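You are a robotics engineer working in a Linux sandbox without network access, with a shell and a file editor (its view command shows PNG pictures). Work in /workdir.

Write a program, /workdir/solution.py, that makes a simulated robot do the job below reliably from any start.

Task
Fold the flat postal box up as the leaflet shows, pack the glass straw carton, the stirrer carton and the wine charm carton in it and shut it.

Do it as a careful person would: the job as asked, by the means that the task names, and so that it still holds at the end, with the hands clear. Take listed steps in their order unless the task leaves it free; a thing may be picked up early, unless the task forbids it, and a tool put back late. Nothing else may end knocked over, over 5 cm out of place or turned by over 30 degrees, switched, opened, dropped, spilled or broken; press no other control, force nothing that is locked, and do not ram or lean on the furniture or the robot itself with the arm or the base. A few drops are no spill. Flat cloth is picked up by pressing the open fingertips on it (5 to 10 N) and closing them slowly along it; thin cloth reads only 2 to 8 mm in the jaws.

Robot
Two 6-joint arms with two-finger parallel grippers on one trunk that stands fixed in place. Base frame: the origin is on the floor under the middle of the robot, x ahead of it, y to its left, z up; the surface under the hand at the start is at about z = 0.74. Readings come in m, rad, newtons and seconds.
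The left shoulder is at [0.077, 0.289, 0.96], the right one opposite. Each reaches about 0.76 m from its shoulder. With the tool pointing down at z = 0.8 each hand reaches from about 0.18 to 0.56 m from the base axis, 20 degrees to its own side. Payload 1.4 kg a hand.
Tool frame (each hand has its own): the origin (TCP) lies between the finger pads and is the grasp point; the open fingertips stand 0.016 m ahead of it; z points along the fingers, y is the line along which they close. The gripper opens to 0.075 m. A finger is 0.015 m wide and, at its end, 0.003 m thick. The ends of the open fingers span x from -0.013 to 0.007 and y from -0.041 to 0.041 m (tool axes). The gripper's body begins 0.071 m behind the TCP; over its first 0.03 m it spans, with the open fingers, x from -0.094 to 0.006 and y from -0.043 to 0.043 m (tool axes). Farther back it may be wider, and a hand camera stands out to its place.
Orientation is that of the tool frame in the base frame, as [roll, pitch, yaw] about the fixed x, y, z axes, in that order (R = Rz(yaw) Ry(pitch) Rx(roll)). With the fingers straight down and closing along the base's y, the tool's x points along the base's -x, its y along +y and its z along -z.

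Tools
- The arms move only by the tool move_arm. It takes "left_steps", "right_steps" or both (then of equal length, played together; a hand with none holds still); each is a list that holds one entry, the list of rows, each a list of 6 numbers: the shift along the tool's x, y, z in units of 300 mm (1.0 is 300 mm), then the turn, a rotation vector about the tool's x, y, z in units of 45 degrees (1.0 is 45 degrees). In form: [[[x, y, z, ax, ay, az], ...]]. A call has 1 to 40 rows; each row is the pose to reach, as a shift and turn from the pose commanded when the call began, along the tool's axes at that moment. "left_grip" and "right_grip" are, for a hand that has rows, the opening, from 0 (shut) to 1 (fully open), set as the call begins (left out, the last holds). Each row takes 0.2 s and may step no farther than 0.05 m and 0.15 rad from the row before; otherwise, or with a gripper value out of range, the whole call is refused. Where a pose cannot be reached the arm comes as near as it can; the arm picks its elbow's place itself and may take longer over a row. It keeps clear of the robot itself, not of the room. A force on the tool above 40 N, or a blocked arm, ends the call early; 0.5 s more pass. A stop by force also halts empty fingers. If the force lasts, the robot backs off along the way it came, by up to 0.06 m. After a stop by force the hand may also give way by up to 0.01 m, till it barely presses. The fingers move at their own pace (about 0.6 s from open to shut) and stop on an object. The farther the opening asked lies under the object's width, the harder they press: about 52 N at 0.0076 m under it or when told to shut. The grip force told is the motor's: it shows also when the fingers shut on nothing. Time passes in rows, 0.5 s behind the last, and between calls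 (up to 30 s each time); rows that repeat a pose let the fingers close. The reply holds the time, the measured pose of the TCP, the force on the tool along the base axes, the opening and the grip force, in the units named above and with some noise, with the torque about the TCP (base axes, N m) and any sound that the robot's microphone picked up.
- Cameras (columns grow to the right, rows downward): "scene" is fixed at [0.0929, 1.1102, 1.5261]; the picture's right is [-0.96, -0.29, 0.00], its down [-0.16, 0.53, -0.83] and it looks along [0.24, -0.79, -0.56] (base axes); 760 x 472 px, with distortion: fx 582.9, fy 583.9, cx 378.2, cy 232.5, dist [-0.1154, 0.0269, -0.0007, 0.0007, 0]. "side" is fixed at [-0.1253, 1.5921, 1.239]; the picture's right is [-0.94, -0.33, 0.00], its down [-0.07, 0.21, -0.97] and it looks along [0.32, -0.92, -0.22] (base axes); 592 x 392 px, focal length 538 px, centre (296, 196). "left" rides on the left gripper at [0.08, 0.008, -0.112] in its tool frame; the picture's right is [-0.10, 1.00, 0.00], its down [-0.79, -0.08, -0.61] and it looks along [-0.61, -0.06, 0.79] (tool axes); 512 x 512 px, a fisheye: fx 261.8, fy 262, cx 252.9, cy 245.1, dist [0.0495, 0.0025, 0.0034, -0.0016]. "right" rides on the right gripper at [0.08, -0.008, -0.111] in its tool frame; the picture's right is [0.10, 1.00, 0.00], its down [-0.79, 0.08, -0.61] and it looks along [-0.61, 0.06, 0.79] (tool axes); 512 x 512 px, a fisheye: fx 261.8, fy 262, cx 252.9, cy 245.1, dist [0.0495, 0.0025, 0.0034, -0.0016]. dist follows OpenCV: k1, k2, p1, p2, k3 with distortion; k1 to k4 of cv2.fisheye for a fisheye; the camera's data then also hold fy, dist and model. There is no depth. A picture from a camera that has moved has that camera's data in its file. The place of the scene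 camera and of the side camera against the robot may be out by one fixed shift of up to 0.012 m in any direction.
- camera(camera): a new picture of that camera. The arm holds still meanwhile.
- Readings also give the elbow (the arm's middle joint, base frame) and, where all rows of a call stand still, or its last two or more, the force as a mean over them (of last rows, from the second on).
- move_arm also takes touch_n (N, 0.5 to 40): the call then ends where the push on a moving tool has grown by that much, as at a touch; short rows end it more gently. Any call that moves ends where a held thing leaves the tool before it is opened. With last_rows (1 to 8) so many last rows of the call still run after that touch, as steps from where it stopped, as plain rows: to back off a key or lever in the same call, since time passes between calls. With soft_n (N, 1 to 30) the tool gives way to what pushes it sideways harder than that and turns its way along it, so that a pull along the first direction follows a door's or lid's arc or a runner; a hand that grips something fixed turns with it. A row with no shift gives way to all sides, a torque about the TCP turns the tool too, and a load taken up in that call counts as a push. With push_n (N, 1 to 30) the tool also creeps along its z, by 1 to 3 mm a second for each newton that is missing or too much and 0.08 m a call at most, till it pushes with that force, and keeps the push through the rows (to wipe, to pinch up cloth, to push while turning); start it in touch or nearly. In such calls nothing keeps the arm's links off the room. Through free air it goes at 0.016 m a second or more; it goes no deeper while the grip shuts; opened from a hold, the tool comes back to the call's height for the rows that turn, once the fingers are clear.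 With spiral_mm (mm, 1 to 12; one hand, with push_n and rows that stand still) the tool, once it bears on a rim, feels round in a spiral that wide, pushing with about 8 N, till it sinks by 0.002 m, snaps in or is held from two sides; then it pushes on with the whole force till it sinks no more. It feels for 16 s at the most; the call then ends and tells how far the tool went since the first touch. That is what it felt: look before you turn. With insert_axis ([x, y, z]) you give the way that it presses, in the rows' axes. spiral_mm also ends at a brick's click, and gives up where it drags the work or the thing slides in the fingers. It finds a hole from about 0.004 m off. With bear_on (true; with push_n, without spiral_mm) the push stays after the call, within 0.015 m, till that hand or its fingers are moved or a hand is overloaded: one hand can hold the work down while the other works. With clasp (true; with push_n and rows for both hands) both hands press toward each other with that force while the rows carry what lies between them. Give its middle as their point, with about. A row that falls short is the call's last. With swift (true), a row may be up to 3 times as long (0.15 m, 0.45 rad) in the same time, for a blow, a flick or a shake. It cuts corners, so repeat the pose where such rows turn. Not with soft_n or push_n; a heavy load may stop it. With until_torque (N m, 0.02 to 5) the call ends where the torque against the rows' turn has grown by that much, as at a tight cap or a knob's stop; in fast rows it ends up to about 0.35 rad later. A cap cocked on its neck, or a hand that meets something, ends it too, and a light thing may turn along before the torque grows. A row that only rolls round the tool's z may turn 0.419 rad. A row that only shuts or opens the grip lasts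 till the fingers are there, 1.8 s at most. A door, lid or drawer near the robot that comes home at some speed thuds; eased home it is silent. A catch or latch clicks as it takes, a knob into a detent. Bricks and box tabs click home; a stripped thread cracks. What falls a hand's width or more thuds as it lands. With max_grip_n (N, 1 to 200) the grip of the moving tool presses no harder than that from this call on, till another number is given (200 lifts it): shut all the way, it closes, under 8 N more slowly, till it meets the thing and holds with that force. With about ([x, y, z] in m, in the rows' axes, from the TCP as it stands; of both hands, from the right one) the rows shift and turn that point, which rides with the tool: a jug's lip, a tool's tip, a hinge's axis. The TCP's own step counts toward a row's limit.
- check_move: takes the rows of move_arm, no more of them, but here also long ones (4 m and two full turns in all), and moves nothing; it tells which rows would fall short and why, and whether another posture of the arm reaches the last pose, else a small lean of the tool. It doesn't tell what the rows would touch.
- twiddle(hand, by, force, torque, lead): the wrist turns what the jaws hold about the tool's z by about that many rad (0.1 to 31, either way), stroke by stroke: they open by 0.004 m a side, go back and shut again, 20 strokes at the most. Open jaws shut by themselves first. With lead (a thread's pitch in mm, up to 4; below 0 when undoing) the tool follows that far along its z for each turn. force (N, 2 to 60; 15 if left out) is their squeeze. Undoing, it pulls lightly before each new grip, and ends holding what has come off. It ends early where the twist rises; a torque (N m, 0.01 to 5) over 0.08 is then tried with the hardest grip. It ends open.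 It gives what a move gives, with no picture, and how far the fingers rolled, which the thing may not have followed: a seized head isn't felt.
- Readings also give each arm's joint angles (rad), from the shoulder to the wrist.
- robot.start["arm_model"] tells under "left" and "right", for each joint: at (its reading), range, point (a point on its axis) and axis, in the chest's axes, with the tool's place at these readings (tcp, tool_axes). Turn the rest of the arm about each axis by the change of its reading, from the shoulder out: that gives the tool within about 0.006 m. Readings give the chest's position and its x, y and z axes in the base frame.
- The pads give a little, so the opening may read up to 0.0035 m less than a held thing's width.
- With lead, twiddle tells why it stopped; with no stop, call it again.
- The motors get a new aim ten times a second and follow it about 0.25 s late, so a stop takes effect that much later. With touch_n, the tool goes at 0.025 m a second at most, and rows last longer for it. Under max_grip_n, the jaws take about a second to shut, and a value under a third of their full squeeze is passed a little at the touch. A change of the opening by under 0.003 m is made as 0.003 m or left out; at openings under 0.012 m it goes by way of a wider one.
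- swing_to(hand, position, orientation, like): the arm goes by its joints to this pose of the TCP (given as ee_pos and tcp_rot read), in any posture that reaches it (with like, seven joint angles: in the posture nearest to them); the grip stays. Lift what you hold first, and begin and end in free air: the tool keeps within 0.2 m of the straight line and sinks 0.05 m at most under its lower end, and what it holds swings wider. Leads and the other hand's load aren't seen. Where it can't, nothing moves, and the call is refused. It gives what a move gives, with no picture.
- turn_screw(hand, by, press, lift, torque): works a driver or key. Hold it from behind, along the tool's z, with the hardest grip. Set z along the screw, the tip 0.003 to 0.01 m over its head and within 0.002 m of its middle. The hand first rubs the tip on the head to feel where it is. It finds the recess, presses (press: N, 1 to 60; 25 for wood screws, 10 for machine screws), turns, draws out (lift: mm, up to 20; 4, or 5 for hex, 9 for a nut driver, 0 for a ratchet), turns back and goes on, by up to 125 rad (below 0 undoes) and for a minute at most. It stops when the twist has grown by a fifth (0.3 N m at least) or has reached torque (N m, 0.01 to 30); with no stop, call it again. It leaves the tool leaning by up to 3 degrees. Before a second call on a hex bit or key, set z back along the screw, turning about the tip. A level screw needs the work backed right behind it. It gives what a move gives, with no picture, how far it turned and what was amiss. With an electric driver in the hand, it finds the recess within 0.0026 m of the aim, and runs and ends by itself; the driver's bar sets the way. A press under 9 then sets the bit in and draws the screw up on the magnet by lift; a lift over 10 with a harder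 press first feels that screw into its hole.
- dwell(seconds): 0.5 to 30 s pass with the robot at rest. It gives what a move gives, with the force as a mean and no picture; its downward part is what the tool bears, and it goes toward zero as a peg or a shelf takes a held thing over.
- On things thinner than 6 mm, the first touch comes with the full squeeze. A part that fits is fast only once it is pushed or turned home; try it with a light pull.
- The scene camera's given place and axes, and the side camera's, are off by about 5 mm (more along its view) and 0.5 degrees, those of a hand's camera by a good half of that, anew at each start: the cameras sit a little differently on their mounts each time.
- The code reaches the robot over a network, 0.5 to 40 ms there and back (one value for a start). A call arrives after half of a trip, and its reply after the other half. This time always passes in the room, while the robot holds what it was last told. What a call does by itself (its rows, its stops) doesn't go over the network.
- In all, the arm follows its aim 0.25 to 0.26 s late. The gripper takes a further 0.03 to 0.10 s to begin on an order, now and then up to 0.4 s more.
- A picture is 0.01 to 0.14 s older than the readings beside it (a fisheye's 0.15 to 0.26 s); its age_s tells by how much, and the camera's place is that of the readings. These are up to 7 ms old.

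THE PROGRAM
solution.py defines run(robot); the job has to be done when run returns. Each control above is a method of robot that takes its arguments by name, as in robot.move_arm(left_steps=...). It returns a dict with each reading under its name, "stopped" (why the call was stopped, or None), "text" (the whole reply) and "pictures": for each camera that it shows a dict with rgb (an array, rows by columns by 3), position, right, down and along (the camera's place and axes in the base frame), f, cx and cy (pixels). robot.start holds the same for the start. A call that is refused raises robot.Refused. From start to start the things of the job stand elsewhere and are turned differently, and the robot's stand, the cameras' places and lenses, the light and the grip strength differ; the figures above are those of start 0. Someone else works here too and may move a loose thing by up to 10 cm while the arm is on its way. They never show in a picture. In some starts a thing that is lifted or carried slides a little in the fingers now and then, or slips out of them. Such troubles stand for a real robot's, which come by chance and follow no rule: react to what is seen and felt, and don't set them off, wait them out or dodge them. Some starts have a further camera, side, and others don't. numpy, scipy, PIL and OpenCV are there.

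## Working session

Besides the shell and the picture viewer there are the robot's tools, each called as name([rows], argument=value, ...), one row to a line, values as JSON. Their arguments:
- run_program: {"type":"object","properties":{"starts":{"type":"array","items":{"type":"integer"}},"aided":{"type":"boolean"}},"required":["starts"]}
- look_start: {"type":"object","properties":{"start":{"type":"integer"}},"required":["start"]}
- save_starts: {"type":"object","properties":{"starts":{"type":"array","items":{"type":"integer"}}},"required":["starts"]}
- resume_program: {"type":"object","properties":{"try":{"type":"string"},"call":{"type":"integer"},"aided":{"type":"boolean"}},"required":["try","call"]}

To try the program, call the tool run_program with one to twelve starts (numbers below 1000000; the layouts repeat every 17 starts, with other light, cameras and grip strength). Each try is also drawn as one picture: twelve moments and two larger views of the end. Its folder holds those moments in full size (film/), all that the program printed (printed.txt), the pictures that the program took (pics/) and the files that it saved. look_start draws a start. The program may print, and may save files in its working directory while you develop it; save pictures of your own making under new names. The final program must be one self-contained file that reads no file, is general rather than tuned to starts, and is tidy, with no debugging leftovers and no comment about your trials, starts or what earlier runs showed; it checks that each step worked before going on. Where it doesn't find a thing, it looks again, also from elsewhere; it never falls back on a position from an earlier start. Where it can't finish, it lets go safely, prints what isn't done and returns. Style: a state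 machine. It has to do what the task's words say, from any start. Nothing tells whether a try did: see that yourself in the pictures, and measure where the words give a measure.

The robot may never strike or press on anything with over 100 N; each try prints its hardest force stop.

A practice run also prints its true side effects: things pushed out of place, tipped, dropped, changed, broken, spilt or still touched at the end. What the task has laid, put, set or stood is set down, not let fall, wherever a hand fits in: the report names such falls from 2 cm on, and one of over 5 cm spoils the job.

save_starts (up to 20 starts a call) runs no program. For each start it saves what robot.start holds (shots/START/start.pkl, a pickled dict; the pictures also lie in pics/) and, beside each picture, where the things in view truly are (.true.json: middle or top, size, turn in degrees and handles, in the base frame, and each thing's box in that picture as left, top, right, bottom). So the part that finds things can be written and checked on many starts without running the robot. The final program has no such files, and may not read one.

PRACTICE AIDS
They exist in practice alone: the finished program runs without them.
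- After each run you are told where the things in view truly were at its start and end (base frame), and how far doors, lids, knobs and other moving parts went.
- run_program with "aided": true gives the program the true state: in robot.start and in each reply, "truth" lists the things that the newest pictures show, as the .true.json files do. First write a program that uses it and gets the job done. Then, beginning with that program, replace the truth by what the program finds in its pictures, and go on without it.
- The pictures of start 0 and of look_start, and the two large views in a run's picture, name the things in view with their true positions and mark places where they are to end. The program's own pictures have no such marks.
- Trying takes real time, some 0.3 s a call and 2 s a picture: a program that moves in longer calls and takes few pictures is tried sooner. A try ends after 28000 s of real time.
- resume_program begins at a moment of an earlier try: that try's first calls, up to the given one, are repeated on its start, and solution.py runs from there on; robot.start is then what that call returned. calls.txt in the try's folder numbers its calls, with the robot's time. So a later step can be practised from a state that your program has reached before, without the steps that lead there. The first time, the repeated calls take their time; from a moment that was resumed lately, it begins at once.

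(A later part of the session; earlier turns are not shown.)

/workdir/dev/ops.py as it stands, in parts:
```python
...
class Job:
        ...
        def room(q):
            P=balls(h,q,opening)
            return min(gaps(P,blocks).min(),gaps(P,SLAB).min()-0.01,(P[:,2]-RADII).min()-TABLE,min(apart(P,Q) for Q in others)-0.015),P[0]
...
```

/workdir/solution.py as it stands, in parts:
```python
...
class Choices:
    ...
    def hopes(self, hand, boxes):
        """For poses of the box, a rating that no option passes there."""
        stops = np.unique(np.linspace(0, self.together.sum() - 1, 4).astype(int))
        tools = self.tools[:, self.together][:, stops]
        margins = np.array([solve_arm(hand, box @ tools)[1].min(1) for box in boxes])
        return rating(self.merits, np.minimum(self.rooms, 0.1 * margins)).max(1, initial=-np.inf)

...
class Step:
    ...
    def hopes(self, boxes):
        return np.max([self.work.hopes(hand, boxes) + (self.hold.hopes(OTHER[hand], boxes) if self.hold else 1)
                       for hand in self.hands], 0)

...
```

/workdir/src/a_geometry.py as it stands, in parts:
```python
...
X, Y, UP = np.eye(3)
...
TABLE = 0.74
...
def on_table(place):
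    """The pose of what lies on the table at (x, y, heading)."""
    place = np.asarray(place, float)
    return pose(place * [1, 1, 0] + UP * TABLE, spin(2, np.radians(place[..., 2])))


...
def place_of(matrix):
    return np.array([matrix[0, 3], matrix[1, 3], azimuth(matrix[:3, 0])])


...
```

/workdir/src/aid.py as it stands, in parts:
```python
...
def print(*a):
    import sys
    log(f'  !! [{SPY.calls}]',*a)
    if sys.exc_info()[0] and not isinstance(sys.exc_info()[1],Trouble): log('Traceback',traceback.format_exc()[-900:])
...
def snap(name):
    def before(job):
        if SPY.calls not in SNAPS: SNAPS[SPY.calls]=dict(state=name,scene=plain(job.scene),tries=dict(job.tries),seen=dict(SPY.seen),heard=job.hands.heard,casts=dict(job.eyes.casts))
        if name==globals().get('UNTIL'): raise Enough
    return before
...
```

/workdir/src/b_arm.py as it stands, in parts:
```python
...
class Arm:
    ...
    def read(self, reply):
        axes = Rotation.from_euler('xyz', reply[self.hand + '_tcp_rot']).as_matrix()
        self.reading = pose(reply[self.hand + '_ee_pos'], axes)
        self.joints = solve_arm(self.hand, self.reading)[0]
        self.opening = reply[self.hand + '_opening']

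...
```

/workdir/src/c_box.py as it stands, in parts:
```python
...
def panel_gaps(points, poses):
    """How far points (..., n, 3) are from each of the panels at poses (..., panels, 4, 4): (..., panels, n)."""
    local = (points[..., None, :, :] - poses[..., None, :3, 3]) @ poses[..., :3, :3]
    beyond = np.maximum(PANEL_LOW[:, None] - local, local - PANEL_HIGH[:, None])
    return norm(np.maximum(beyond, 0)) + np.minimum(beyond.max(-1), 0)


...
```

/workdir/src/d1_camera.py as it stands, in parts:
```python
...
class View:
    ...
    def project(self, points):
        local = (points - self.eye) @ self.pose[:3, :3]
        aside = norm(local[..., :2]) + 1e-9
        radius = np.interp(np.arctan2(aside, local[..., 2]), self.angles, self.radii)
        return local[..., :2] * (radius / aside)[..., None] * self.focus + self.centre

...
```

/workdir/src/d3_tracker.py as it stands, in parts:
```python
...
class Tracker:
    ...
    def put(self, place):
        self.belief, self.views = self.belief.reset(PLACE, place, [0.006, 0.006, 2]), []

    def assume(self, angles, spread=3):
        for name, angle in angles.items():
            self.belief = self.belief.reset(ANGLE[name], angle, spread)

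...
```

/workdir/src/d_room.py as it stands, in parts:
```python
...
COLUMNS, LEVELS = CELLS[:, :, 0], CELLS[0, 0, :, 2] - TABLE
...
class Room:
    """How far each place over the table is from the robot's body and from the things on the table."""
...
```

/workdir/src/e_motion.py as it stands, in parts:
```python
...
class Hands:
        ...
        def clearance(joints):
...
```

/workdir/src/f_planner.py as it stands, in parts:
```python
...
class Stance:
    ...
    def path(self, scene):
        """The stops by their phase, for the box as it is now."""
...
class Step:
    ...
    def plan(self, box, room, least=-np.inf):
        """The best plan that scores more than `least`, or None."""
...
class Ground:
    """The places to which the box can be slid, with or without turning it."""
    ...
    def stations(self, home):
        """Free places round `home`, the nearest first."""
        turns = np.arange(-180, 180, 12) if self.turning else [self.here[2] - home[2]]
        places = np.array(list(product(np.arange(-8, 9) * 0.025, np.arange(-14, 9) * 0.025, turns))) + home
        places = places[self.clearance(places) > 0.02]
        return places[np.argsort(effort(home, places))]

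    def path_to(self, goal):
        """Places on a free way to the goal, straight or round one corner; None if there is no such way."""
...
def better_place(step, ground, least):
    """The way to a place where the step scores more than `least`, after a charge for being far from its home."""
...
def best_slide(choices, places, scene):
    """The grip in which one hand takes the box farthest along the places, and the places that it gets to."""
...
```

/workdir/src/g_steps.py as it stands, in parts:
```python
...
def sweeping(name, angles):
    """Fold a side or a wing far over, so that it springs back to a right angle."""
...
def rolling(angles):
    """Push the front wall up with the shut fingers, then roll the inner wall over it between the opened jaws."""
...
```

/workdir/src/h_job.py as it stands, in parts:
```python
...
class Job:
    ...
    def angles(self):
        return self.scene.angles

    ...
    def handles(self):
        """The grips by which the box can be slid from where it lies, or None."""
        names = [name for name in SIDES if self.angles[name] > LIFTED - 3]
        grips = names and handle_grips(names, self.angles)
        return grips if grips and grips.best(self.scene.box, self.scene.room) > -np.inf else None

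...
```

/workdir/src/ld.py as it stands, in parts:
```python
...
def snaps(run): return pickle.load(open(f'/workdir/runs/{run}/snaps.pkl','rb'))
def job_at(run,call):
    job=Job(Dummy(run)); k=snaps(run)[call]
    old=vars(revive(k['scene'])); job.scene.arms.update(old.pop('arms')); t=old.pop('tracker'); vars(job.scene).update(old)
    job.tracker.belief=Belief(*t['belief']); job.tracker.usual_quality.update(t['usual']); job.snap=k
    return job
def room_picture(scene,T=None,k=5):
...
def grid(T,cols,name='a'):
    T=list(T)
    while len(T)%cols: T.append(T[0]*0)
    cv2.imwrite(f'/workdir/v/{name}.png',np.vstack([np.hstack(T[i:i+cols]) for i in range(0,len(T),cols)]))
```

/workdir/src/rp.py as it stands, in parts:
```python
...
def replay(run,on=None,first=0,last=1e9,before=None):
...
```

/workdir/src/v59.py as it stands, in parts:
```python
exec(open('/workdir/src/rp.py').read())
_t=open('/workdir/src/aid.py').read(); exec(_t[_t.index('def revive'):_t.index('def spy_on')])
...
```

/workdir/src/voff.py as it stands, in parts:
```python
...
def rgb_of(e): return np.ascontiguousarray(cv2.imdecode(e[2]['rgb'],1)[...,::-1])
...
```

run_program(starts=[513], aided=true)

```text
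start 513: the program ran to its end; ended at 614 s after 270 calls; force stops 0; side effects: none; picture: runs/137_start513/film.png
truly, at the start (base frame, m): flat postal box middle [0.467, 0.347, 0.741], turned -101.0 degrees; glass straw carton middle [0.428, 0.005, 0.753], turned 50.0 degrees; flat postal box inside top [0.468, 0.347, 0.743], turned -101.0 degrees; stirrer carton middle [0.483, -0.046, 0.753], turned 47.0 degrees; wine charm carton middle [0.536, -0.096, 0.754], turned 44.0 degrees; flat postal box right front ear middle [0.342, 0.241, 0.741], turned to -0.0 degrees (shut 90.0, open 0.0); flat postal box right side middle [0.443, 0.221, 0.741], turned to 0.0 degrees (shut 90.0, open 0.0); flat postal box front wall middle [0.365, 0.367, 0.741], turned to -0.0 degrees (shut 90.0, open 0.0); flat postal box wall top middle [0.336, 0.372, 0.741], turned to -0.0 degrees (shut 90.0, open 0.0); flat postal box inner wall middle [0.307, 0.378, 0.741], turned to 0.0 degrees (shut 90.0, open 0.0); flat postal box right back ear middle [0.544, 0.203, 0.741], turned to 0.0 degrees (shut 90.0, open 0.0); flat postal box back wall middle [0.568, 0.328, 0.741], turned to -0.0 degrees (shut 90.0, open 0.0); white order tray middle [0.483, -0.046, 0.746], turned 47.0 degrees; flat postal box left front ear middle [0.39, 0.492, 0.741], turned to -0.0 degrees (shut 90.0, open 0.0); flat postal box right lid wing middle [0.646, 0.194, 0.741], turned to 0.0 degrees (shut 90.0, open 0.0); flat postal box left side middle [0.49, 0.473, 0.741], turned to 0.0 degrees (shut 90.0, open 0.0)
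truly, at the end (base frame, m): flat postal box middle [0.47, 0.356, 0.741], turned -103.0 degrees; glass straw carton middle [0.428, 0.005, 0.753], turned 50.0 degrees; flat postal box inside top [0.472, 0.355, 0.743], turned -103.0 degrees; stirrer carton middle [0.483, -0.046, 0.753], turned 47.0 degrees; wine charm carton middle [0.536, -0.096, 0.754], turned 44.0 degrees; flat postal box front wall middle [0.369, 0.379, 0.742], turned to 0.2 degrees (shut 90.0, open 0.0); flat postal box wall top middle [0.34, 0.385, 0.742], turned to -0.1 degrees (shut 90.0, open 0.0); flat postal box right front ear middle [0.348, 0.262, 0.767], turned to -30.7 degrees (shut 90.0, open 0.0); flat postal box inner wall middle [0.312, 0.392, 0.742], turned to -0.0 degrees (shut 90.0, open 0.0); flat postal box left front ear middle [0.398, 0.501, 0.751], turned to 0.1 degrees (shut 90.0, open 0.0); flat postal box right side middle [0.447, 0.255, 0.768], turned to 85.7 degrees (shut 90.0, open 0.0); flat postal box left side middle [0.498, 0.479, 0.751], turned to 21.4 degrees (shut 90.0, open 0.0); flat postal box back wall middle [0.571, 0.332, 0.742], turned to 0.0 degrees (shut 90.0, open 0.0); flat postal box right back ear middle [0.539, 0.218, 0.767], turned to -30.8 degrees (shut 90.0, open 0.0); white order tray middle [0.483, -0.046, 0.746], turned 47.0 degrees; flat postal box left back ear middle [0.598, 0.456, 0.751], turned to 0.3 degrees (shut 90.0, open 0.0)
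truly, parts that move: flat postal box right front ear turns from 90 (shut) to 0 (open) degrees: -0 at the start, -53.5 to -0 on the way, -30.7 at the end; flat postal box right side turns from 90 (shut) to 0 (open) degrees: 0 at the start, 0 to 154.2 on the way, 85.7 at the end; flat postal box front wall turns from 90 (shut) to 0 (open) degrees: -0 at the start, -0 to 0.3 on the way, 0.2 at the end; flat postal box wall top turns from 90 (shut) to 0 (open) degrees: -0 at the start, -0.1 to -0 on the way, -0.1 at the end; flat postal box inner wall turns from 90 (shut) to 0 (open) degrees: 0 at the start, 0 to 0 on the way, -0 at the end; flat postal box right back ear turns from 90 (shut) to 0 (open) degrees: 0 at the start, -53.5 to 0.1 on the way, -30.8 at the end; flat postal box back wall turns from 90 (shut) to 0 (open) degrees: -0 at the start, -0 to 0.1 on the way, 0 at the end; flat postal box left front ear turns from 90 (shut) to 0 (open) degrees: -0 at the start, -0 to 0.1 on the way, 0.1 at the end
```

```bash
cd /workdir/src; cut -c1-220 ../runs/137_start513/log.txt | tail -70; sed -n '/^def sweeping/,/^def /p;/^def edge_lifting/,/^def /p;/^def floor_holds/,/^def /p' g_steps.py; grep -n "HOME" g_steps.py | head -20
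```

```text
   [8] search True s1.2 l1.1 r1.0 err -3 -5 -0.1
   [42] calibrate True 13 s1.2 l1.2 l1.2 l1.1 l1.1 l1.1 r1.0 l1.0 r1.0 r1.0 r1.0 r0.9 r1.0 err -7 -3 -0.2
[42] t=110 cpu=45 lifting side_r
   plan 2.0 l z[-0.  0. -1.] at [  0.46   0.34 -10.81] -> ^28 | side_r 10/10 | l1.2 l0.8 l0.8 err -6 -3 -0.3
[64] t=165 cpu=48 lifting side_r
   plan 2.0 l z[ 0.  0. -1.] at [  0.46   0.34 -10.72] -> ^39 | side_r 18/17 | l1.3 l0.8 l0.9 err -7 -3 -0.5
[86] t=204 cpu=51 folding side_r
   [99] stopped: stopped in row 1 (right hand): the arm was blocked (hand on something outside); the commanded pose is now the 
  !! [99] In state fold_sides: stopped in row 1 (right hand): the arm was blocked (hand on something outside); the commanded pose is now the measured one.
[110] t=245 cpu=56 lifting side_r
   plan 1.5 r z[ 0.3  0.6 -0.7] at [  0.46   0.34 -10.77] plan 2.0 l z[ 0.  0. -1.] at [  0.46   0.34 -10.7 ] -> ^48 | side_r 24/24 | l1.4 r0.7 r0.7 r0.9 l1.3 l0.7 l0.9 err -7 -3 -0.3
[134] t=287 cpu=59 folding side_r
   [169] stopped: stopped in row 1 (right hand): the arm was blocked (hand on something outside); the commanded pose is now the 
  !! [169] In state fold_sides: stopped in row 1 (right hand): the arm was blocked (hand on something outside); the commanded pose is now the measured one.
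   [177] view 28 right does not fit
   [180] search True l1.4 r0.8 s1.1 l1.0 err -10 -3 0.0
   [183] view 31 right does not fit
   [186] search True s1.1 l1.0 r0.3 err -7 -2 0.1
[186] t=370 cpu=110 lifting side_l
   plan 1.5 r z[ 0.3  0.6 -0.7] at [  0.46   0.34 -10.7 ] plan 1.9 l z[ 0.2 -0.  -1. ] at [  0.46   0.35 -13.06] -> ^27 | side_l 8/10 | l1.1 l0.9 l0.8 err -8 -3 0.0
[210] t=435 cpu=112 lifting side_l
   plan 1.9 l z[ 0.2 -0.  -1. ] at [  0.46   0.35 -12.94] -> ^37 | side_l 14/16 | l1.1 l0.9 l0.8 err -8 -3 -0.0
[232] t=473 cpu=113 lifting side_l
   plan 1.9 l z[ 0.2 -0.  -1. ] at [  0.46   0.35 -12.97] -> ^45 | side_l 20/21 | l1.0 l0.9 l0.8 err -8 -4 0.2
[254] t=511 cpu=114 folding side_l
  !! [254] In state fold_sides: the arms do not reach the box.
[257] t=532 cpu=132 folding side_l
  !! [257] In state fold_sides: the arms do not reach the box.
[260] t=552 cpu=150 folding side_l
  !! [260] In state fold_sides: the arms do not reach the box.
[263] t=571 cpu=168 folding side_l
  !! [263] In state fold_sides: the arms do not reach the box.
[266] t=591 cpu=186 folding side_l
  !! [266] In state fold_sides: the arms do not reach the box.
[269] t=611 cpu=204 folding side_l
  !! [269] In state fold_sides: folding side_l did not work.
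  !! [270] Not done: the sides are not folded up; the ears are not folded in; the front wall is not rolled over the ears; its tabs are not home; the lid's wings are not folded; the back wall is not raised; the lid's flap
end [270] t=614 cpu=204 ear_rf=-31 side_r=86 ear_rb=-31 side_l=21
def floor_holds(spots, force, later, angles):
    """Options to press the shut fingers on flat card, at spots that are given with their merit."""
    leans = [(0, 0, roll) for roll in range(0, 360, 60)] + list(product(range(0, 360, 45), (18, 35), range(0, 360, 90)))
    touch = lying(angles)
    return [Option(merit - tilt / 200, touch,
                   partial(hold_stops, Way([*spot, 0.001], lean(toward, tilt, roll), -UP * force), 0, later))
            for spot, merit in spots for toward, tilt, roll in leans]


def rim_holds(force, later, places=(-0.06, 0, 0.06), azimuths=(-90, -45, 0, 45, 90), tilts=(20, 35, 48)):
def edge_lifting(name, angles):
    touch, aside = with_children(name) + lying(angles), FREE_EDGES[name].aside * 0.6
    lifts = [JawLift(name, *rest) for rest in product((0, -aside, aside), (1, -1), (0, -12, 12, -25, 25))]
    options = [Option(-abs(lift.side) / 100 - abs(lift.along) * 6, touch, lift.stops, lift) for lift in lifts]
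    return Step(Choices(options, angles, least_share=0.9), home=home_for(name))


# ---- pushing a panel round with the shut fingers

def against(name, angles, spot, axes, force):
def sweeping(name, angles):
    """Fold a side or a wing far over, so that it springs back to a right angle."""
    edge, (_, outward, _, axis) = FREE_EDGES[name], hinge(name, {})
    rising = (20, 30, 42, 55, 68, 82, 96, 110, 124, 136)
    if name in SIDES:
        stages = [('work', {name: angle}, 3.8) for angle in rising]
        stages += [('bear', {name: 143}, 11), ('bear', {name: 149}, 20)]
        spots = [((x, outward[1] * y), 3 * y - 1.5 * abs(x))
                 for x in (-0.11, -0.05, 0, 0.05, 0.11) for y in (-0.04, -0.01, 0.02)]
    else:
        stages = [('work', {name: angle}, 4.5) for angle in rising + WING_FOLDS[name]]
        spots = [((0.218 + x, -outward[1] * y), -3 * y) for x in (-0.06, -0.03, 0, 0.03) for y in (0, 0.02, 0.045)]
    options = [Option(merit - 0.1 * abs(k), with_children(name) + ['lid'],
                      partial(push_stops, name, edge.spot + axis[:2] * edge.aside * k, axes, stages))
               for axes, merit in pushing_leans(-outward, edge_height(name, angles)) for k in (0, -1, 1)]
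    holds = floor_holds(spots, 16, stages[-1][1], angles)
    return Step(Choices(options, angles), Choices(holds, angles), home_for(name))


# ---- rolling the front wall over the ears

# The front wall's angle as it rises, and by how much its top and the inner wall give meanwhile.
FRONT_RISE = [(12, 4, 3), (22, 8, 7), (32, 10, 9), (44, 10, 9), (56, 9, 8), (68, 8, 7), (80, 8, 7), (90, 12, 10)]
# The inner fingertip's place from the front crease, the tool's tilt, the opening, the angles of the
# wall's top and of the inner wall, and the push of the outer finger on the front wall.
FRONT_ROLL = [(0.024, 0.091, 22, 0.066, 28, 12, 0), (0.036, 0.08, 22, 0.066, 47, 12, 0),
              (0.043, 0.068, 22, 0.066, 66, 12, 0), (0.046, 0.056, 22, 0.06, 80, 14, 0),
              (0.0455, 0.046, 17, 0.051, 86, 22, 3), (0.0435, 0.035, 11, 0.047, 88, 36, 7),
              (0.041, 0.023, 5, 0.043, 90, 46, 9), (0.0385, 0.012, 0, 0.04, 90, 52, 9)]


def roll_stops(y, side, roll, angles):
4:SIDES_HOME, BODY_HOME, LID_HOME = np.array([[0.41, 0.15, 30], [0.41, 0.17, 82], [0.52, 0.135, 160]])
28:    return SIDES_HOME if name in SIDES else LID_HOME
247:    return Step(Choices(options, angles), Choices(holds, angles), BODY_HOME)
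255:    return Step(Choices(options, angles), home=BODY_HOME)
261:    return Step(Choices(presses, angles), home=BODY_HOME)
317:    return Step(Choices(options, angles), Choices(holds, angles), BODY_HOME)
335:    return Step(Choices(options, angles), home=BODY_HOME, swing=swing[swing[:, 2] > 0.06])
342:    return Step(Choices(options, angles), Choices(rim_holds(10, {}), angles), BODY_HOME)
371:    return Step(Choices(options, angles), Choices(holds, angles), BODY_HOME)
424:    return Step(Choices(options, angles), home=BODY_HOME, hands=[hand])
445:    return Step(Choices(options, angles), Choices(guides, angles), BODY_HOME, in_line=12)
```

```bash
cd /workdir/src; cat ld.py; cat p.py | head -40; grep -l "snaps.pkl" *.py; cat t47.py
```

```text
# offline: load the whole dev solution and revive a snapshot
import pickle,sys,time,os,glob
os.chdir('/tmp')
for _f in 'a_geometry b_arm c_box d1_camera d2_edges d3_tracker d_room d4_scene e_motion f_planner g_steps e2_eyes h_job truth'.split(): exec(open(f'/workdir/src/{_f}.py').read())
np.set_printoptions(precision=3,suppress=True,linewidth=200)
_t=open('/workdir/src/aid.py').read(); exec(_t[_t.index('def revive'):_t.index('def spy_on')])
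class Dummy:
    def __init__(s,run): s.start=pickle.load(open('/workdir/shots/0/start.pkl','rb'))
def snaps(run): return pickle.load(open(f'/workdir/runs/{run}/snaps.pkl','rb'))
def job_at(run,call):
    job=Job(Dummy(run)); k=snaps(run)[call]
    old=vars(revive(k['scene'])); job.scene.arms.update(old.pop('arms')); t=old.pop('tracker'); vars(job.scene).update(old)
    job.tracker.belief=Belief(*t['belief']); job.tracker.usual_quality.update(t['usual']); job.snap=k
    return job
def room_picture(scene,T=None,k=5):
    h=scene.room.heights; im=cv2.applyColorMap(np.uint8(np.clip(h/0.2,0,1)**0.5*255),cv2.COLORMAP_VIRIDIS)
    im=cv2.resize(im[::-1,::-1],None,fx=k,fy=k,interpolation=cv2.INTER_NEAREST)
    px=lambda p:tuple(np.int32([(170-(p[1]+0.8)/CELL)*k,(110-(p[0]+0.1)/CELL)*k]))
    for p,M in zip(PANELS.values(),scene.panels):
        Q=apply(M,np.c_[p.outline,np.zeros(len(p.outline))]); cv2.polylines(im,[np.array([px(q) for q in Q])],True,(255,255,255))
    cv2.line(im,px([np.polyval(scene.room.edge,-0.7),-0.7]),px([np.polyval(scene.room.edge,0.8),0.8]),(0,0,255))
    for n,t in (T or {}).items():
        if 'size' in t and 'yaw' in t and 'postal' not in n:
            c=np.array([[-1,-1,0],[1,-1,0],[1,1,0],[-1,1,0]])*np.array(t['size'])/2@about(UP,t['yaw']).T+t['centre']
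            cv2.polylines(im,[np.array([px(q) for q in c])],True,(0,128,255))
    return im
def grid(T,cols,name='a'):
    T=list(T)
    while len(T)%cols: T.append(T[0]*0)
    cv2.imwrite(f'/workdir/v/{name}.png',np.vstack([np.hstack(T[i:i+cols]) for i in range(0,len(T),cols)]))
from sub import sub
sub('f_planner.py','''    """The choices of the working hand and of the one that holds the box, and the place that suits them best."""

    def __init__(self, work, hold=None, home=None, hands=tuple(SIDE), in_line=0):
        self.work, self.hold, self.home, self.hands, self.in_line = work, hold, home, hands, in_line
''','''    """The choices of the working hand and of the one that holds the box, and the place that suits them best.

    `swing` holds points through which the step swings the card; a place where they brush something scores less.
    """

    def __init__(self, work, hold=None, home=None, hands=tuple(SIDE), in_line=0, swing=np.zeros((0, 3))):
        self.work, self.hold, self.home, self.hands, self.in_line, self.swing = work, hold, home, hands, in_line, swing
''')
sub('f_planner.py','''        best = None
        for hand in self.hands:
            workers = self.work.fits(hand, box, room, 40)
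''','''        charge = 1.5 if room.gaps(apply(box, self.swing)).min(initial=1) < 0.01 else 0
        best, least = None, least + charge
        for hand in self.hands:
            workers = self.work.fits(hand, box, room, 40)
''')
sub('f_planner.py','''                        best, least = plan, plan.score
        return best
''','''                        best, least = plan._replace(score=plan.score - charge), plan.score
        return best
''')
sub('g_steps.py','''    return Step(Choices(options, angles), home=BODY_HOME)


def flap_bending''','''    swing = np.vstack([outline_points({**angles, 'floor': tilt, 'front': tilt}) for tilt in (12, 25, 38)])
    return Step(Choices(options, angles), home=BODY_HOME, swing=swing[swing[:, 2] > 0.06])


def flap_bending''')
sub('h_job.py','''        if self.hands.push_round(hand, path['work'], 'back', step=0.015, keep=0.8, most=4):
            self.hands.wait(6)
''','''        self.hands.push_round(hand, path['work'], 'back', step=0.015, keep=0.8, most=4)
        self.hands.wait(6)
''')
aid.py
aid_old.py
ld.py
rp.py
t28.py
v35.py
v36.py
v38.py
v39.py
v55.py
v56.py
v57.py
v59.py
v60.py
v62.py
v64.py
exec(open('/workdir/src/ld.py').read())
# route of the holder from astride, for all runs
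seen=set()
for d in sorted(glob.glob('/workdir/runs/1[12]*')):
    name=d.split('/')[-1]
    if not os.path.exists(d+'/rec.pkl') or int(name[:3])<117 or name[:3]=='124': continue
    R=pickle.load(open(d+'/rec.pkl','rb')); S=snaps(name)
    for i,k in enumerate(R):
        for h in SIDE:
            w=k['ways'][h]; p=apply(inverse(k['box']),w['point'])
            if abs(p[0]+0.0781)<1e-4 and abs(p[2]-0.007)<1e-4 and norm(k['ways'][OTHER[h]]['force'])>5 and d not in seen:
                seen.add(d); o=OTHER[h]
                job=job_at(name,max(c for c in S if c<=k['call'])); job.tracker.put(place_of(k['box'])); job.tracker.assume(dict(front=50,top=50,inner=26))
                A=job.scene.arms
                for g in SIDE: A[g].read(k['r']); A[g].command=A[g].aim(Way(**k['ways'][g]))
                A[o].command=A[o].aim(A[o].way.shifted(UP*0.01+k["box"][:3,0]*0.013))
                t=time.time()
                try: ways=job.hands.route(o,PARK[o],0)
                except Trouble as e: print(name,e); continue
                J=solve_arm(o,np.array([w.tool for w in [A[o].way]+ways]))[0]; Bl=arm_balls(o,J,0)
                g=apart(Bl,A[h].balls)*1e3; P=apply(inverse(k['box']),np.array([w.point for w in ways[:3]]))*1e3
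                print(name,'%.1fs'%(time.time()-t),np.round(g[:6]),'min %.0f'%g.min(),np.round(P).tolist())
```

```bash
cd /workdir/src; cat > t52.py <<'E'
exec(open('/workdir/src/ld.py').read())
job=job_at('137_start513',254); S=job.scene
grid([room_picture(S,job.snap['seen'])],1)
print(place_of(S.box),{k:round(v) for k,v in S.angles.items()},S.room.edge)
t=time.time(); step=sweeping('side_l',S.angles); print('step',time.time()-t, len(step.work.options),len(step.hold.options))
print(step.plan(S.box,S.room))
grips=job.handles(); print('grips',bool(grips))
g=Ground(S,True); print('clearance',g.clearance(g.here),g.margin)
st=g.stations(step.home); print(len(st),st[:10])
t=time.time(); P=better_place(step,g,-np.inf); print(time.time()-t,None if P is None else P[[0,14,-1]])
for p in st[:150:10]:
    pl=step.plan(on_table(p),S.room); print(p,pl and round(pl.score,2), g.path_to(p) is not None)
if P is not None: print(best_slide(grips,P,S))
E
time python3 t52.py
```

```text
[  0.462   0.352 -12.9  ] {'side_l': 20, 'side_r': 88, 'ear_lf': 0, 'ear_rf': -28, 'ear_lb': 0, 'ear_rb': -32, 'front': 0, 'top': 0, 'inner': 0, 'back': 0, 'lid': 0, 'wing_l': 0, 'wing_r': 0, 'flap': 0} (np.float64(0.0), np.float64(0.205))
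step 1.0675876140594482 228 850
None
grips True
clearance 0.005 0.002
212 [[ 0.36   0.175 30.   ]
 [ 0.385  0.2   30.   ]
 [ 0.41   0.2   18.   ]
 [ 0.385  0.2   18.   ]
 [ 0.36   0.2   30.   ]
 [ 0.41   0.225 30.   ]
 [ 0.385  0.225 30.   ]
 [ 0.36   0.2   18.   ]
 [ 0.41   0.225 18.   ]
 [ 0.435  0.225 18.   ]]
26.275732278823853 None
[ 0.36   0.175 30.   ] 1.61 False
[ 0.385  0.225 18.   ] 1.54 False
[ 0.41  0.25 18.  ] 1.49 False
[0.435 0.25  6.   ] 1.54 False
[ 0.485  0.3   30.   ] 0.97 False
[ 0.535  0.3   54.   ] 0.71 False
[ 0.56   0.275 66.   ] 0.7 False
[ 0.56  0.3  66.  ] 0.24 False
[ 0.51   0.325 78.   ] 0.05 False
[ 0.535  0.325 78.   ] None False
[ 0.61  0.35 42.  ] None False
[ 0.535  0.325 90.   ] None False
[ 0.61   0.275 90.   ] None False
[ 0.585  0.35  90.   ] None False
[  0.61    0.325 102.   ] None False
real	0m35.486s
user	0m22.436s
sys	0m2.603s
```

View /workdir/v/a.png

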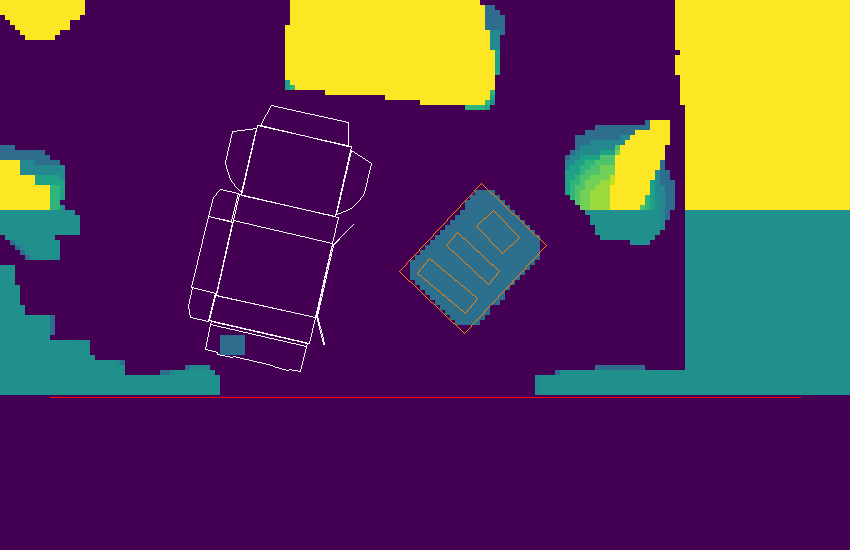

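```bash
cd /workdir/src; cat > t53.py <<'E'
exec(open('/workdir/src/ld.py').read())
T=[];names=[]
for d in sorted(glob.glob('/workdir/runs/1[0-3]*')):
    name=d.split('/')[-1]
    if not os.path.exists(d+'/snaps.pkl'): continue
    S=snaps(name); cs=[c for c in S if S[c]['state']=='fold_sides']
    if not cs or min(cs)>80: continue
    try: job=job_at(name,min(cs))
    except Exception as e: continue
    h=job.scene.furniture.heights; x,y=COLUMNS[...,0],COLUMNS[...,1]
    lab,n=ndimage.label(h>0); out=[]
    for i in range(1,n+1):
        m=lab==i; c=COLUMNS[m].mean(0)
        if 0.2<c[0]<0.75 and -0.15<c[1]<0.65 and m.sum()<150: out.append((np.round(c[:2],2).tolist(),int(m.sum()),round(float(h[m].max()),3),'gap %.3f'%panel_gaps(c[None]*[1,1,0]+UP*TABLE,job.scene.panels).min()))
    names.append(name)
    if out: print(name,out)
print(len(names))
E
time python3 t53.py; cat rp.py
```

```text
109_start1 [([0.74, -0.07], 20, 0.065, 'gap 0.116')]
111_start25 [([0.23, 0.58], 46, 0.05, 'gap 0.231')]
115_start39 [([0.24, 0.55], 62, 0.025, 'gap -0.000')]
115_start42 [([0.25, 0.63], 58, 0.025, 'gap 0.246')]
118_start53 [([0.23, -0.07], 46, 0.05, 'gap 0.111')]
125_start71 [([0.7, 0.53], 20, 0.025, 'gap 0.086')]
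126_start413 [([0.21, 0.55], 16, 0.025, 'gap -0.000')]
137_start513 [([0.31, 0.44], 20, 0.025, 'gap 0.000')]
88
# offline replay of the tracker from events: replay(run, on) calls on(kind,args,scene,info) after each call
exec(open('/workdir/src/voff.py').read())
def replay(run,on=None,first=0,last=1e9,before=None):
    EV=events(run); sc=Scene(pickle.load(open('/workdir/shots/0/start.pkl','rb'))); V={}; S=[e for e in EV if e[0]=='see']; cur=None
    if first:
        SN=pickle.load(open(f'/workdir/runs/{run}/snaps.pkl','rb')); first=max(c for c in SN if c<=first); t=SN[first]['scene'][2]['tracker'][2]
        sc.tracker.belief=Belief(*t['belief']); sc.tracker.usual_quality.update(t['usual'])
        for h in SIDE: sc.arms[h].faults=sc.tracker.belief.state[FAULTS[h]]
    @lru_cache(3)
    def cast_of(n): return view_of([e for e in S if e[1]==n][0]).cast
    def arg(a):
        if type(a) is tuple and a[:2]==('@','View'):
            if a[2] not in V:
                e=S[a[2]]; A={h:arm_of(e,h) for h in SIDE}
                for h in SIDE: A[h].faults=sc.arms[h].faults
                V[a[2]]=View(e[1],{**e[2],'rgb':rgb_of(e)},A,cast_of(e[1])); V[a[2]].id=a[2]; V[a[2]].e=e
                for k in list(V)[:-14]: del V[k]
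            return V[a[2]]
        return [arg(x) for x in a] if type(a) is list else a
    for e in EV:
        if e[0]=='see': cur=e
        if cur and cur[3]['call']>last: break
        if e[0]!='call' or first and (not cur or cur[3]['call']<=first): continue
        a=arg(e[2])
        if e[1]=='find': a[0]=sc.cartons[a[0]]
        if e[1]=='see_grip': continue
        if before: before(e[1],a,sc,cur)
        r=getattr(sc.tracker if hasattr(sc.tracker,e[1]) else sc,e[1])(*a)
        if on: on(e[1],a,sc,cur,r)
    return sc
real	0m19.226s
user	0m14.235s
sys	0m0.718s
```

```bash
cd /workdir/src; cat voff.py | head -40; cat > t54.py <<'E'
exec(open('/workdir/src/rp.py').read())
def on(kind,a,sc,cur,r):
    if kind=='furnish' and len(a[0])>5:
        T=[]
        for v in a[0]:
            if not v.arm: continue
            im=np.ascontiguousarray(rgb_of(v.e)[...,::-1]); p=v.project(np.array([0.31,0.44,TABLE]))
            im[~v.table]=im[~v.table]//2+np.uint8([60,0,0])
            cv2.circle(im,tuple(np.int32(p)),8,(0,0,255),2); T.append(cv2.resize(im,(320,320)))
        while len(T)%4: T.append(T[0]*0)
        cv2.imwrite('/workdir/v/a.png',np.vstack([np.hstack(T[i:i+4]) for i in range(0,len(T),4)]))
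replay('137_start513',on,last=43)
E
time python3 t54.py
```

```text
import pickle,sys,time,glob
for _f in 'a_geometry b_arm c_box d_room d1_camera d2_edges d3_tracker d4_scene truth'.split(): exec(open(f'/workdir/src/{_f}.py').read())
exec(open('/workdir/dev/calfix.py').read())
np.set_printoptions(precision=3,suppress=True,linewidth=200)
def events(run): return pickle.load(open(f'/workdir/runs/{run}/events.pkl','rb'))
def sees(run): return [e for e in events(run) if e[0]=='see']
def rgb_of(e): return np.ascontiguousarray(cv2.imdecode(e[2]['rgb'],1)[...,::-1])
def arm_of(e,h):
    a=object.__new__(Arm); vars(a).update(e[3]['arms'][h]); return a
def true_cam(e):
    c=Camera(e[2]); a=arm_of(e,e[1]); c.pose=a.tool@nudge(a.faults[12:])@inverse(a.reading)@c.pose; return c
def truth_of(e):
    T=e[3]['seen']; return on_table(true_place(T)),{**{n:0 for n in HINGES},**true_angles(T)}
def grid(T,cols,name='a'):
    T=list(T)
    while len(T)%cols: T.append(T[0]*0)
    cv2.imwrite(f'/workdir/v/{name}.png',np.vstack([np.hstack(T[i:i+cols]) for i in range(0,len(T),cols)]))
def wire(im,cam,box,angles,k=2,col=(255,255,0),zs=(CARD/2,)):
    for p,M in zip(PANELS.values(),box@panel_poses(angles)):
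        for a,b in zip(p.outline,np.roll(p.outline,-1,0)):
            L=np.linspace(a,b,int(norm(b-a)/0.006)+2)
            for z in zs:
                for u in cam.project(apply(M,np.c_[L,np.full(len(L),z)])): cv2.circle(im,tuple(np.int32((u*k+(k-1)/2)*16)),12,col,-1,cv2.LINE_AA,4)
    return im
def big(e,k=2): return cv2.resize(cv2.imdecode(e[2]['rgb'],1),None,fx=k,fy=k,interpolation=cv2.INTER_CUBIC)
def view_of(e): return View(e[1],{**e[2],'rgb':rgb_of(e)},{h:arm_of(e,h) for h in SIDE})
def tinted(v):
    im=np.uint8(np.clip(np.exp(v.shade)[...,None].repeat(3,2)-4,0,255))[...,::-1].copy(); im[~v.open]=im[~v.open]//2+np.uint8([0,0,110]); m=v.open&~v.brown; im[m]=im[m]//2+np.uint8([120,0,0]); return im

def shot(n):
    st=pickle.load(open(f'/workdir/shots/{n}/start.pkl','rb')); T={}
    import json
    for f in glob.glob(f'/workdir/shots/{n}/pics/*.true.json'):
        j=json.load(open(f)); T.update({t['name']:t for t in (j if isinstance(j,list) else j['things'])})
    return st,T
def drawn(v,edges,odds,k=2):
    im=cv2.resize(np.uint8(np.clip(np.exp(v.shade)[...,None].repeat(3,2)-4,0,255))[...,::-1],None,fx=k,fy=k,interpolation=cv2.INTER_CUBIC)
    for p,o in zip(edges.pixel,odds):
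        if o: cv2.circle(im,tuple(np.int32((p*k+(k-1)/2)*16)),26,(0,255,0) if o>0.7 else (0,255,255) if o>-0.3 else (0,0,255),-1,cv2.LINE_AA,4)
    return im
real	1m17.017s
user	1m19.088s
sys	0m1.035s
```

View /workdir/v/a.png

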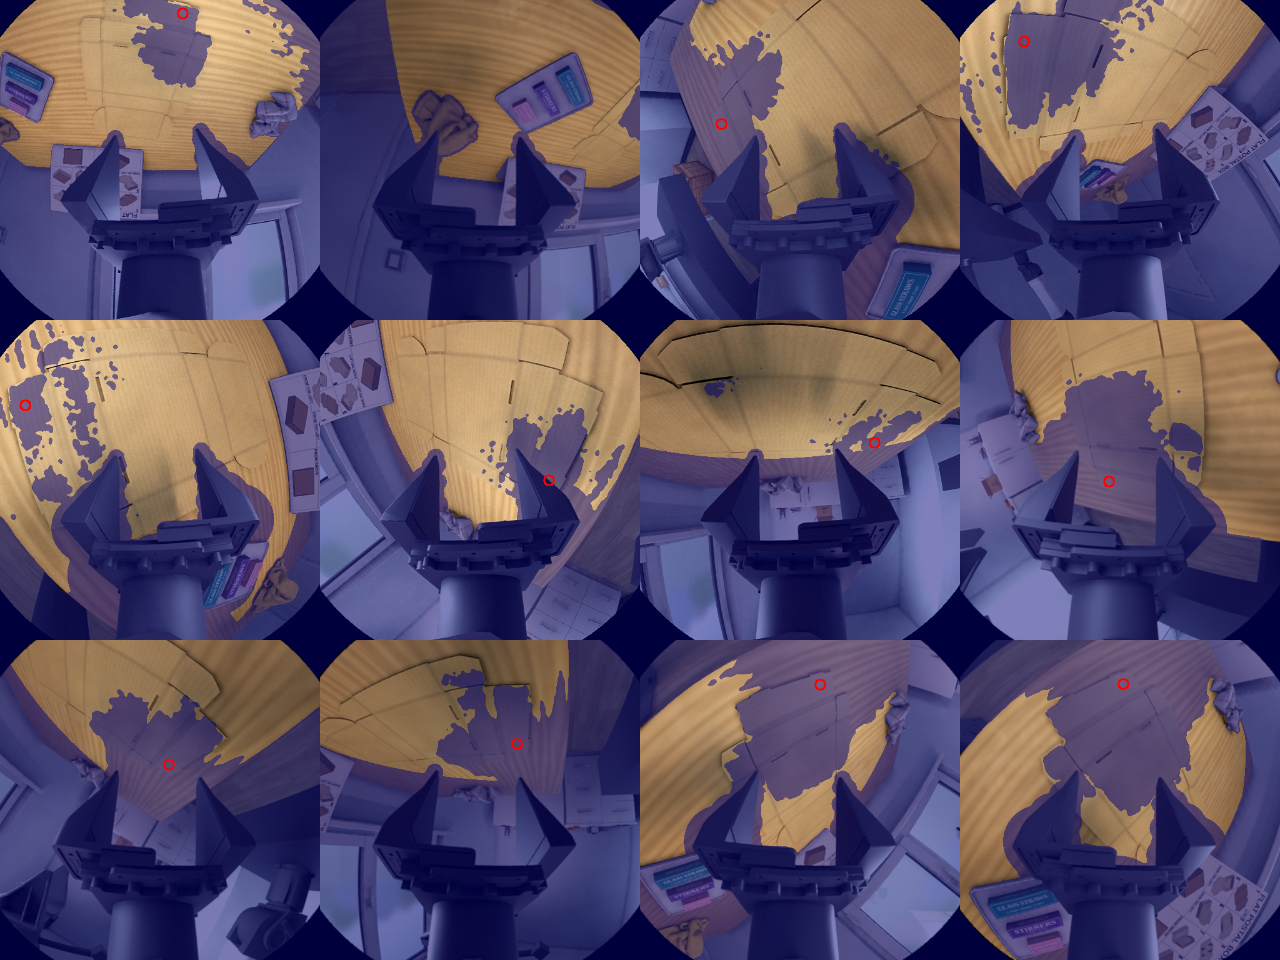

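```bash
cd /workdir/src; cat > t55.py <<'E'
exec(open('/workdir/src/ld.py').read())
job=job_at('137_start513',254); S=job.scene
first=job_at('137_start513',42).scene
covered=panel_gaps(COLUMNS.reshape(-1,3),first.panels).min(0).reshape(COLUMNS.shape[:2])<0.015
rooms={'phantom':S.room,'clear':Room(S.room.heights*~covered,S.room.edge)}
for name,room in rooms.items():
    job=job_at('137_start513',254); S=job.scene; S.room=room
    if name=='clear':
        step=sweeping('side_l',S.angles); P=better_place(step,Ground(S,True),-np.inf); print(name,'side',None if P is None else P[[0,14,-1]])
        sl=best_slide(job.handles(),P,S); print(sl and (sl[0].hand,len(sl[1])))
    job.tracker.put(np.array([0.393,0.253,57])); job.tracker.assume(dict(side_l=89.4,side_r=90,ear_lf=95,ear_rf=93,ear_lb=95,ear_rb=95,front=17.7))
    step=rolling(S.angles); g=Ground(S,True); print(name,'here',step.plan(S.box,room),g.clearance(g.here))
    t=time.time(); P=better_place(step,g,-np.inf); print(name,'roll',None if P is None else (P[-1],step.plan(on_table(P[-1]),room).score),time.time()-t)
    st=g.stations(step.home)
    print([(p.round(3).tolist(),round(pl.score,2)) for p in st[:25] for pl in [step.plan(on_table(p),room)] if pl])
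E
time python3 t55.py; grep -h -A1 "rolling the front" ../runs/125_start71/log.txt ../runs/1{17,18,19,26,33,34}*/log.txt | grep -o "plan [-0-9.]* . z[^]]*] at [^]]*]" | sed 's/z\[[^]]*\]//' | sort | head -12
```

```text
phantom here None 0.025
phantom roll None 2.4423892498016357
[]
clear side [[  0.462   0.352 -12.9  ]
 [  0.423   0.276   8.55 ]
 [  0.385   0.2    30.   ]]
('left', 29)
clear here None 0.025
clear roll (array([  0.36,   0.32, 238.  ]), np.float64(0.17893804667022345)) 4.791632652282715
[]
real	0m16.372s
user	0m8.911s
sys	0m1.151s
```

```bash
cd /workdir/src; grep -c "development only" ../solution.py; for d in ../runs/1{09,1?,2?,3?}_*; do [ -f $d/log.txt ] && grep -A6 "rolling the front" $d/log.txt | grep -m1 "plan" | sed 's/z\[[^]]*\]//g; s/->.*//' | sed "s|^|$(basename $d) $(( ${d##*start} % 17 ))|"; done | sort -k4 -n | head -14; cat > t56.py <<'E'
exec(open('/workdir/src/ld.py').read())
job=job_at('137_start513',254); S=job.scene
first=job_at('137_start513',42).scene
covered=panel_gaps(COLUMNS.reshape(-1,3),first.panels).min(0).reshape(COLUMNS.shape[:2])<0.015
room=S.room=Room(S.room.heights*~covered,S.room.edge)
job.tracker.put(np.array([0.393,0.253,57])); job.tracker.assume(dict(side_l=89.4,side_r=90,ear_lf=95,ear_rf=93,ear_lb=95,ear_rb=95,front=17.7))
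step=rolling(S.angles); g=Ground(S,True)
P=np.array(list(product(np.arange(0.26,0.62,0.025),np.arange(0.0,0.4,0.025),np.arange(-170,190,12))))
c=g.clearance(P); P,c=P[c>0.004],c[c>0.004]; h=step.hopes(on_table(P)); print(len(P),np.isfinite(h).sum())
t=time.time(); out=[]
for i in np.argsort(-h)[:min(400,np.isfinite(h).sum())]:
    pl=step.plan(on_table(P[i]),room)
    if pl: out.append((round(pl.score,2),P[i].round(3).tolist(),round(c[i],3),pl.worker.hand))
print(time.time()-t)
for o in sorted(out,reverse=True)[:30]: print(o)
E
time python3 t56.py
```

```text
2
126_start411 3   plan 0.4 l  at [   0.35    0.19 -150.33] 
119_start67 16   plan 0.7 r  at [ 0.33  0.2  69.77] 
125_start360 3   plan 0.8 r  at [  0.36   0.27 117.92] 
134_start424 16   plan 0.8 r  at [ 0.33  0.2  69.93] 
133_start419 11   plan 0.9 r  at [ 0.41  0.2  81.04] 
109_start20 3   plan 1.0 r  at [  0.36   0.27 117.08] 
118_start54 3   plan 1.2 l  at [   0.36    0.22 -133.9 ] 
111_start23 6   plan 1.3 r  at [  0.44   0.2  104.99] 
115_start40 6   plan 1.3 r  at [  0.44   0.2  104.57] 
118_start48 14   plan 1.3 r  at [  0.41   0.22 105.61] 
119_start57 6   plan 1.3 r  at [  0.43   0.2  106.66] 
125_start329 6   plan 1.3 r  at [  0.44   0.2  104.5 ] 
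126_start414 6   plan 1.3 r  at [  0.44   0.2  104.93] 
129_start413 5   plan 1.3 r  at [ 0.41  0.19 78.97] plan 1.3 r  at [ 0.41  0.19 79.2 ] 
1383 129
0.9904630184173584
(np.float64(1.4), [0.36, 0.175, -134.0], np.float64(0.005), 'left')
(np.float64(1.36), [0.335, 0.175, -146.0], np.float64(0.01), 'left')
(np.float64(1.36), [0.335, 0.15, -146.0], np.float64(0.01), 'left')
(np.float64(1.33), [0.36, 0.2, -134.0], np.float64(0.015), 'left')
(np.float64(1.32), [0.36, 0.225, -134.0], np.float64(0.017), 'left')
(np.float64(1.22), [0.36, 0.15, -134.0], np.float64(0.005), 'left')
(np.float64(1.2), [0.36, 0.15, -146.0], np.float64(0.005), 'left')
(np.float64(1.19), [0.335, 0.2, -146.0], np.float64(0.01), 'left')
(np.float64(1.16), [0.36, 0.275, -122.0], np.float64(0.005), 'left')
(np.float64(1.05), [0.36, 0.25, -134.0], np.float64(0.029), 'left')
(np.float64(1.01), [0.335, 0.125, -146.0], np.float64(0.005), 'left')
(np.float64(0.95), [0.36, 0.175, -146.0], np.float64(0.023), 'left')
(np.float64(0.85), [0.36, 0.3, -122.0], np.float64(0.023), 'left')
(np.float64(0.79), [0.385, 0.225, -134.0], np.float64(0.005), 'left')
(np.float64(0.69), [0.335, 0.225, -146.0], np.float64(0.01), 'left')
(np.float64(0.57), [0.335, 0.325, -110.0], np.float64(0.008), 'left')
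(np.float64(0.5), [0.36, 0.325, -110.0], np.float64(0.005), 'left')
(np.float64(0.38), [0.36, 0.275, -134.0], np.float64(0.029), 'left')
(np.float64(0.37), [0.485, 0.2, -26.0], np.float64(0.005), 'left')
(np.float64(0.24), [0.385, 0.3, -122.0], np.float64(0.005), 'left')
(np.float64(0.09), [0.335, 0.35, -110.0], np.float64(0.005), 'left')
(np.float64(0.03), [0.36, 0.325, -122.0], np.float64(0.028), 'left')
(np.float64(0.01), [0.46, 0.2, -26.0], np.float64(0.005), 'left')
(np.float64(-0.05), [0.46, 0.225, -26.0], np.float64(0.017), 'left')
(np.float64(-0.13), [0.36, 0.35, -110.0], np.float64(0.017), 'left')
real	0m5.473s
user	0m3.936s
sys	0m0.513s
```

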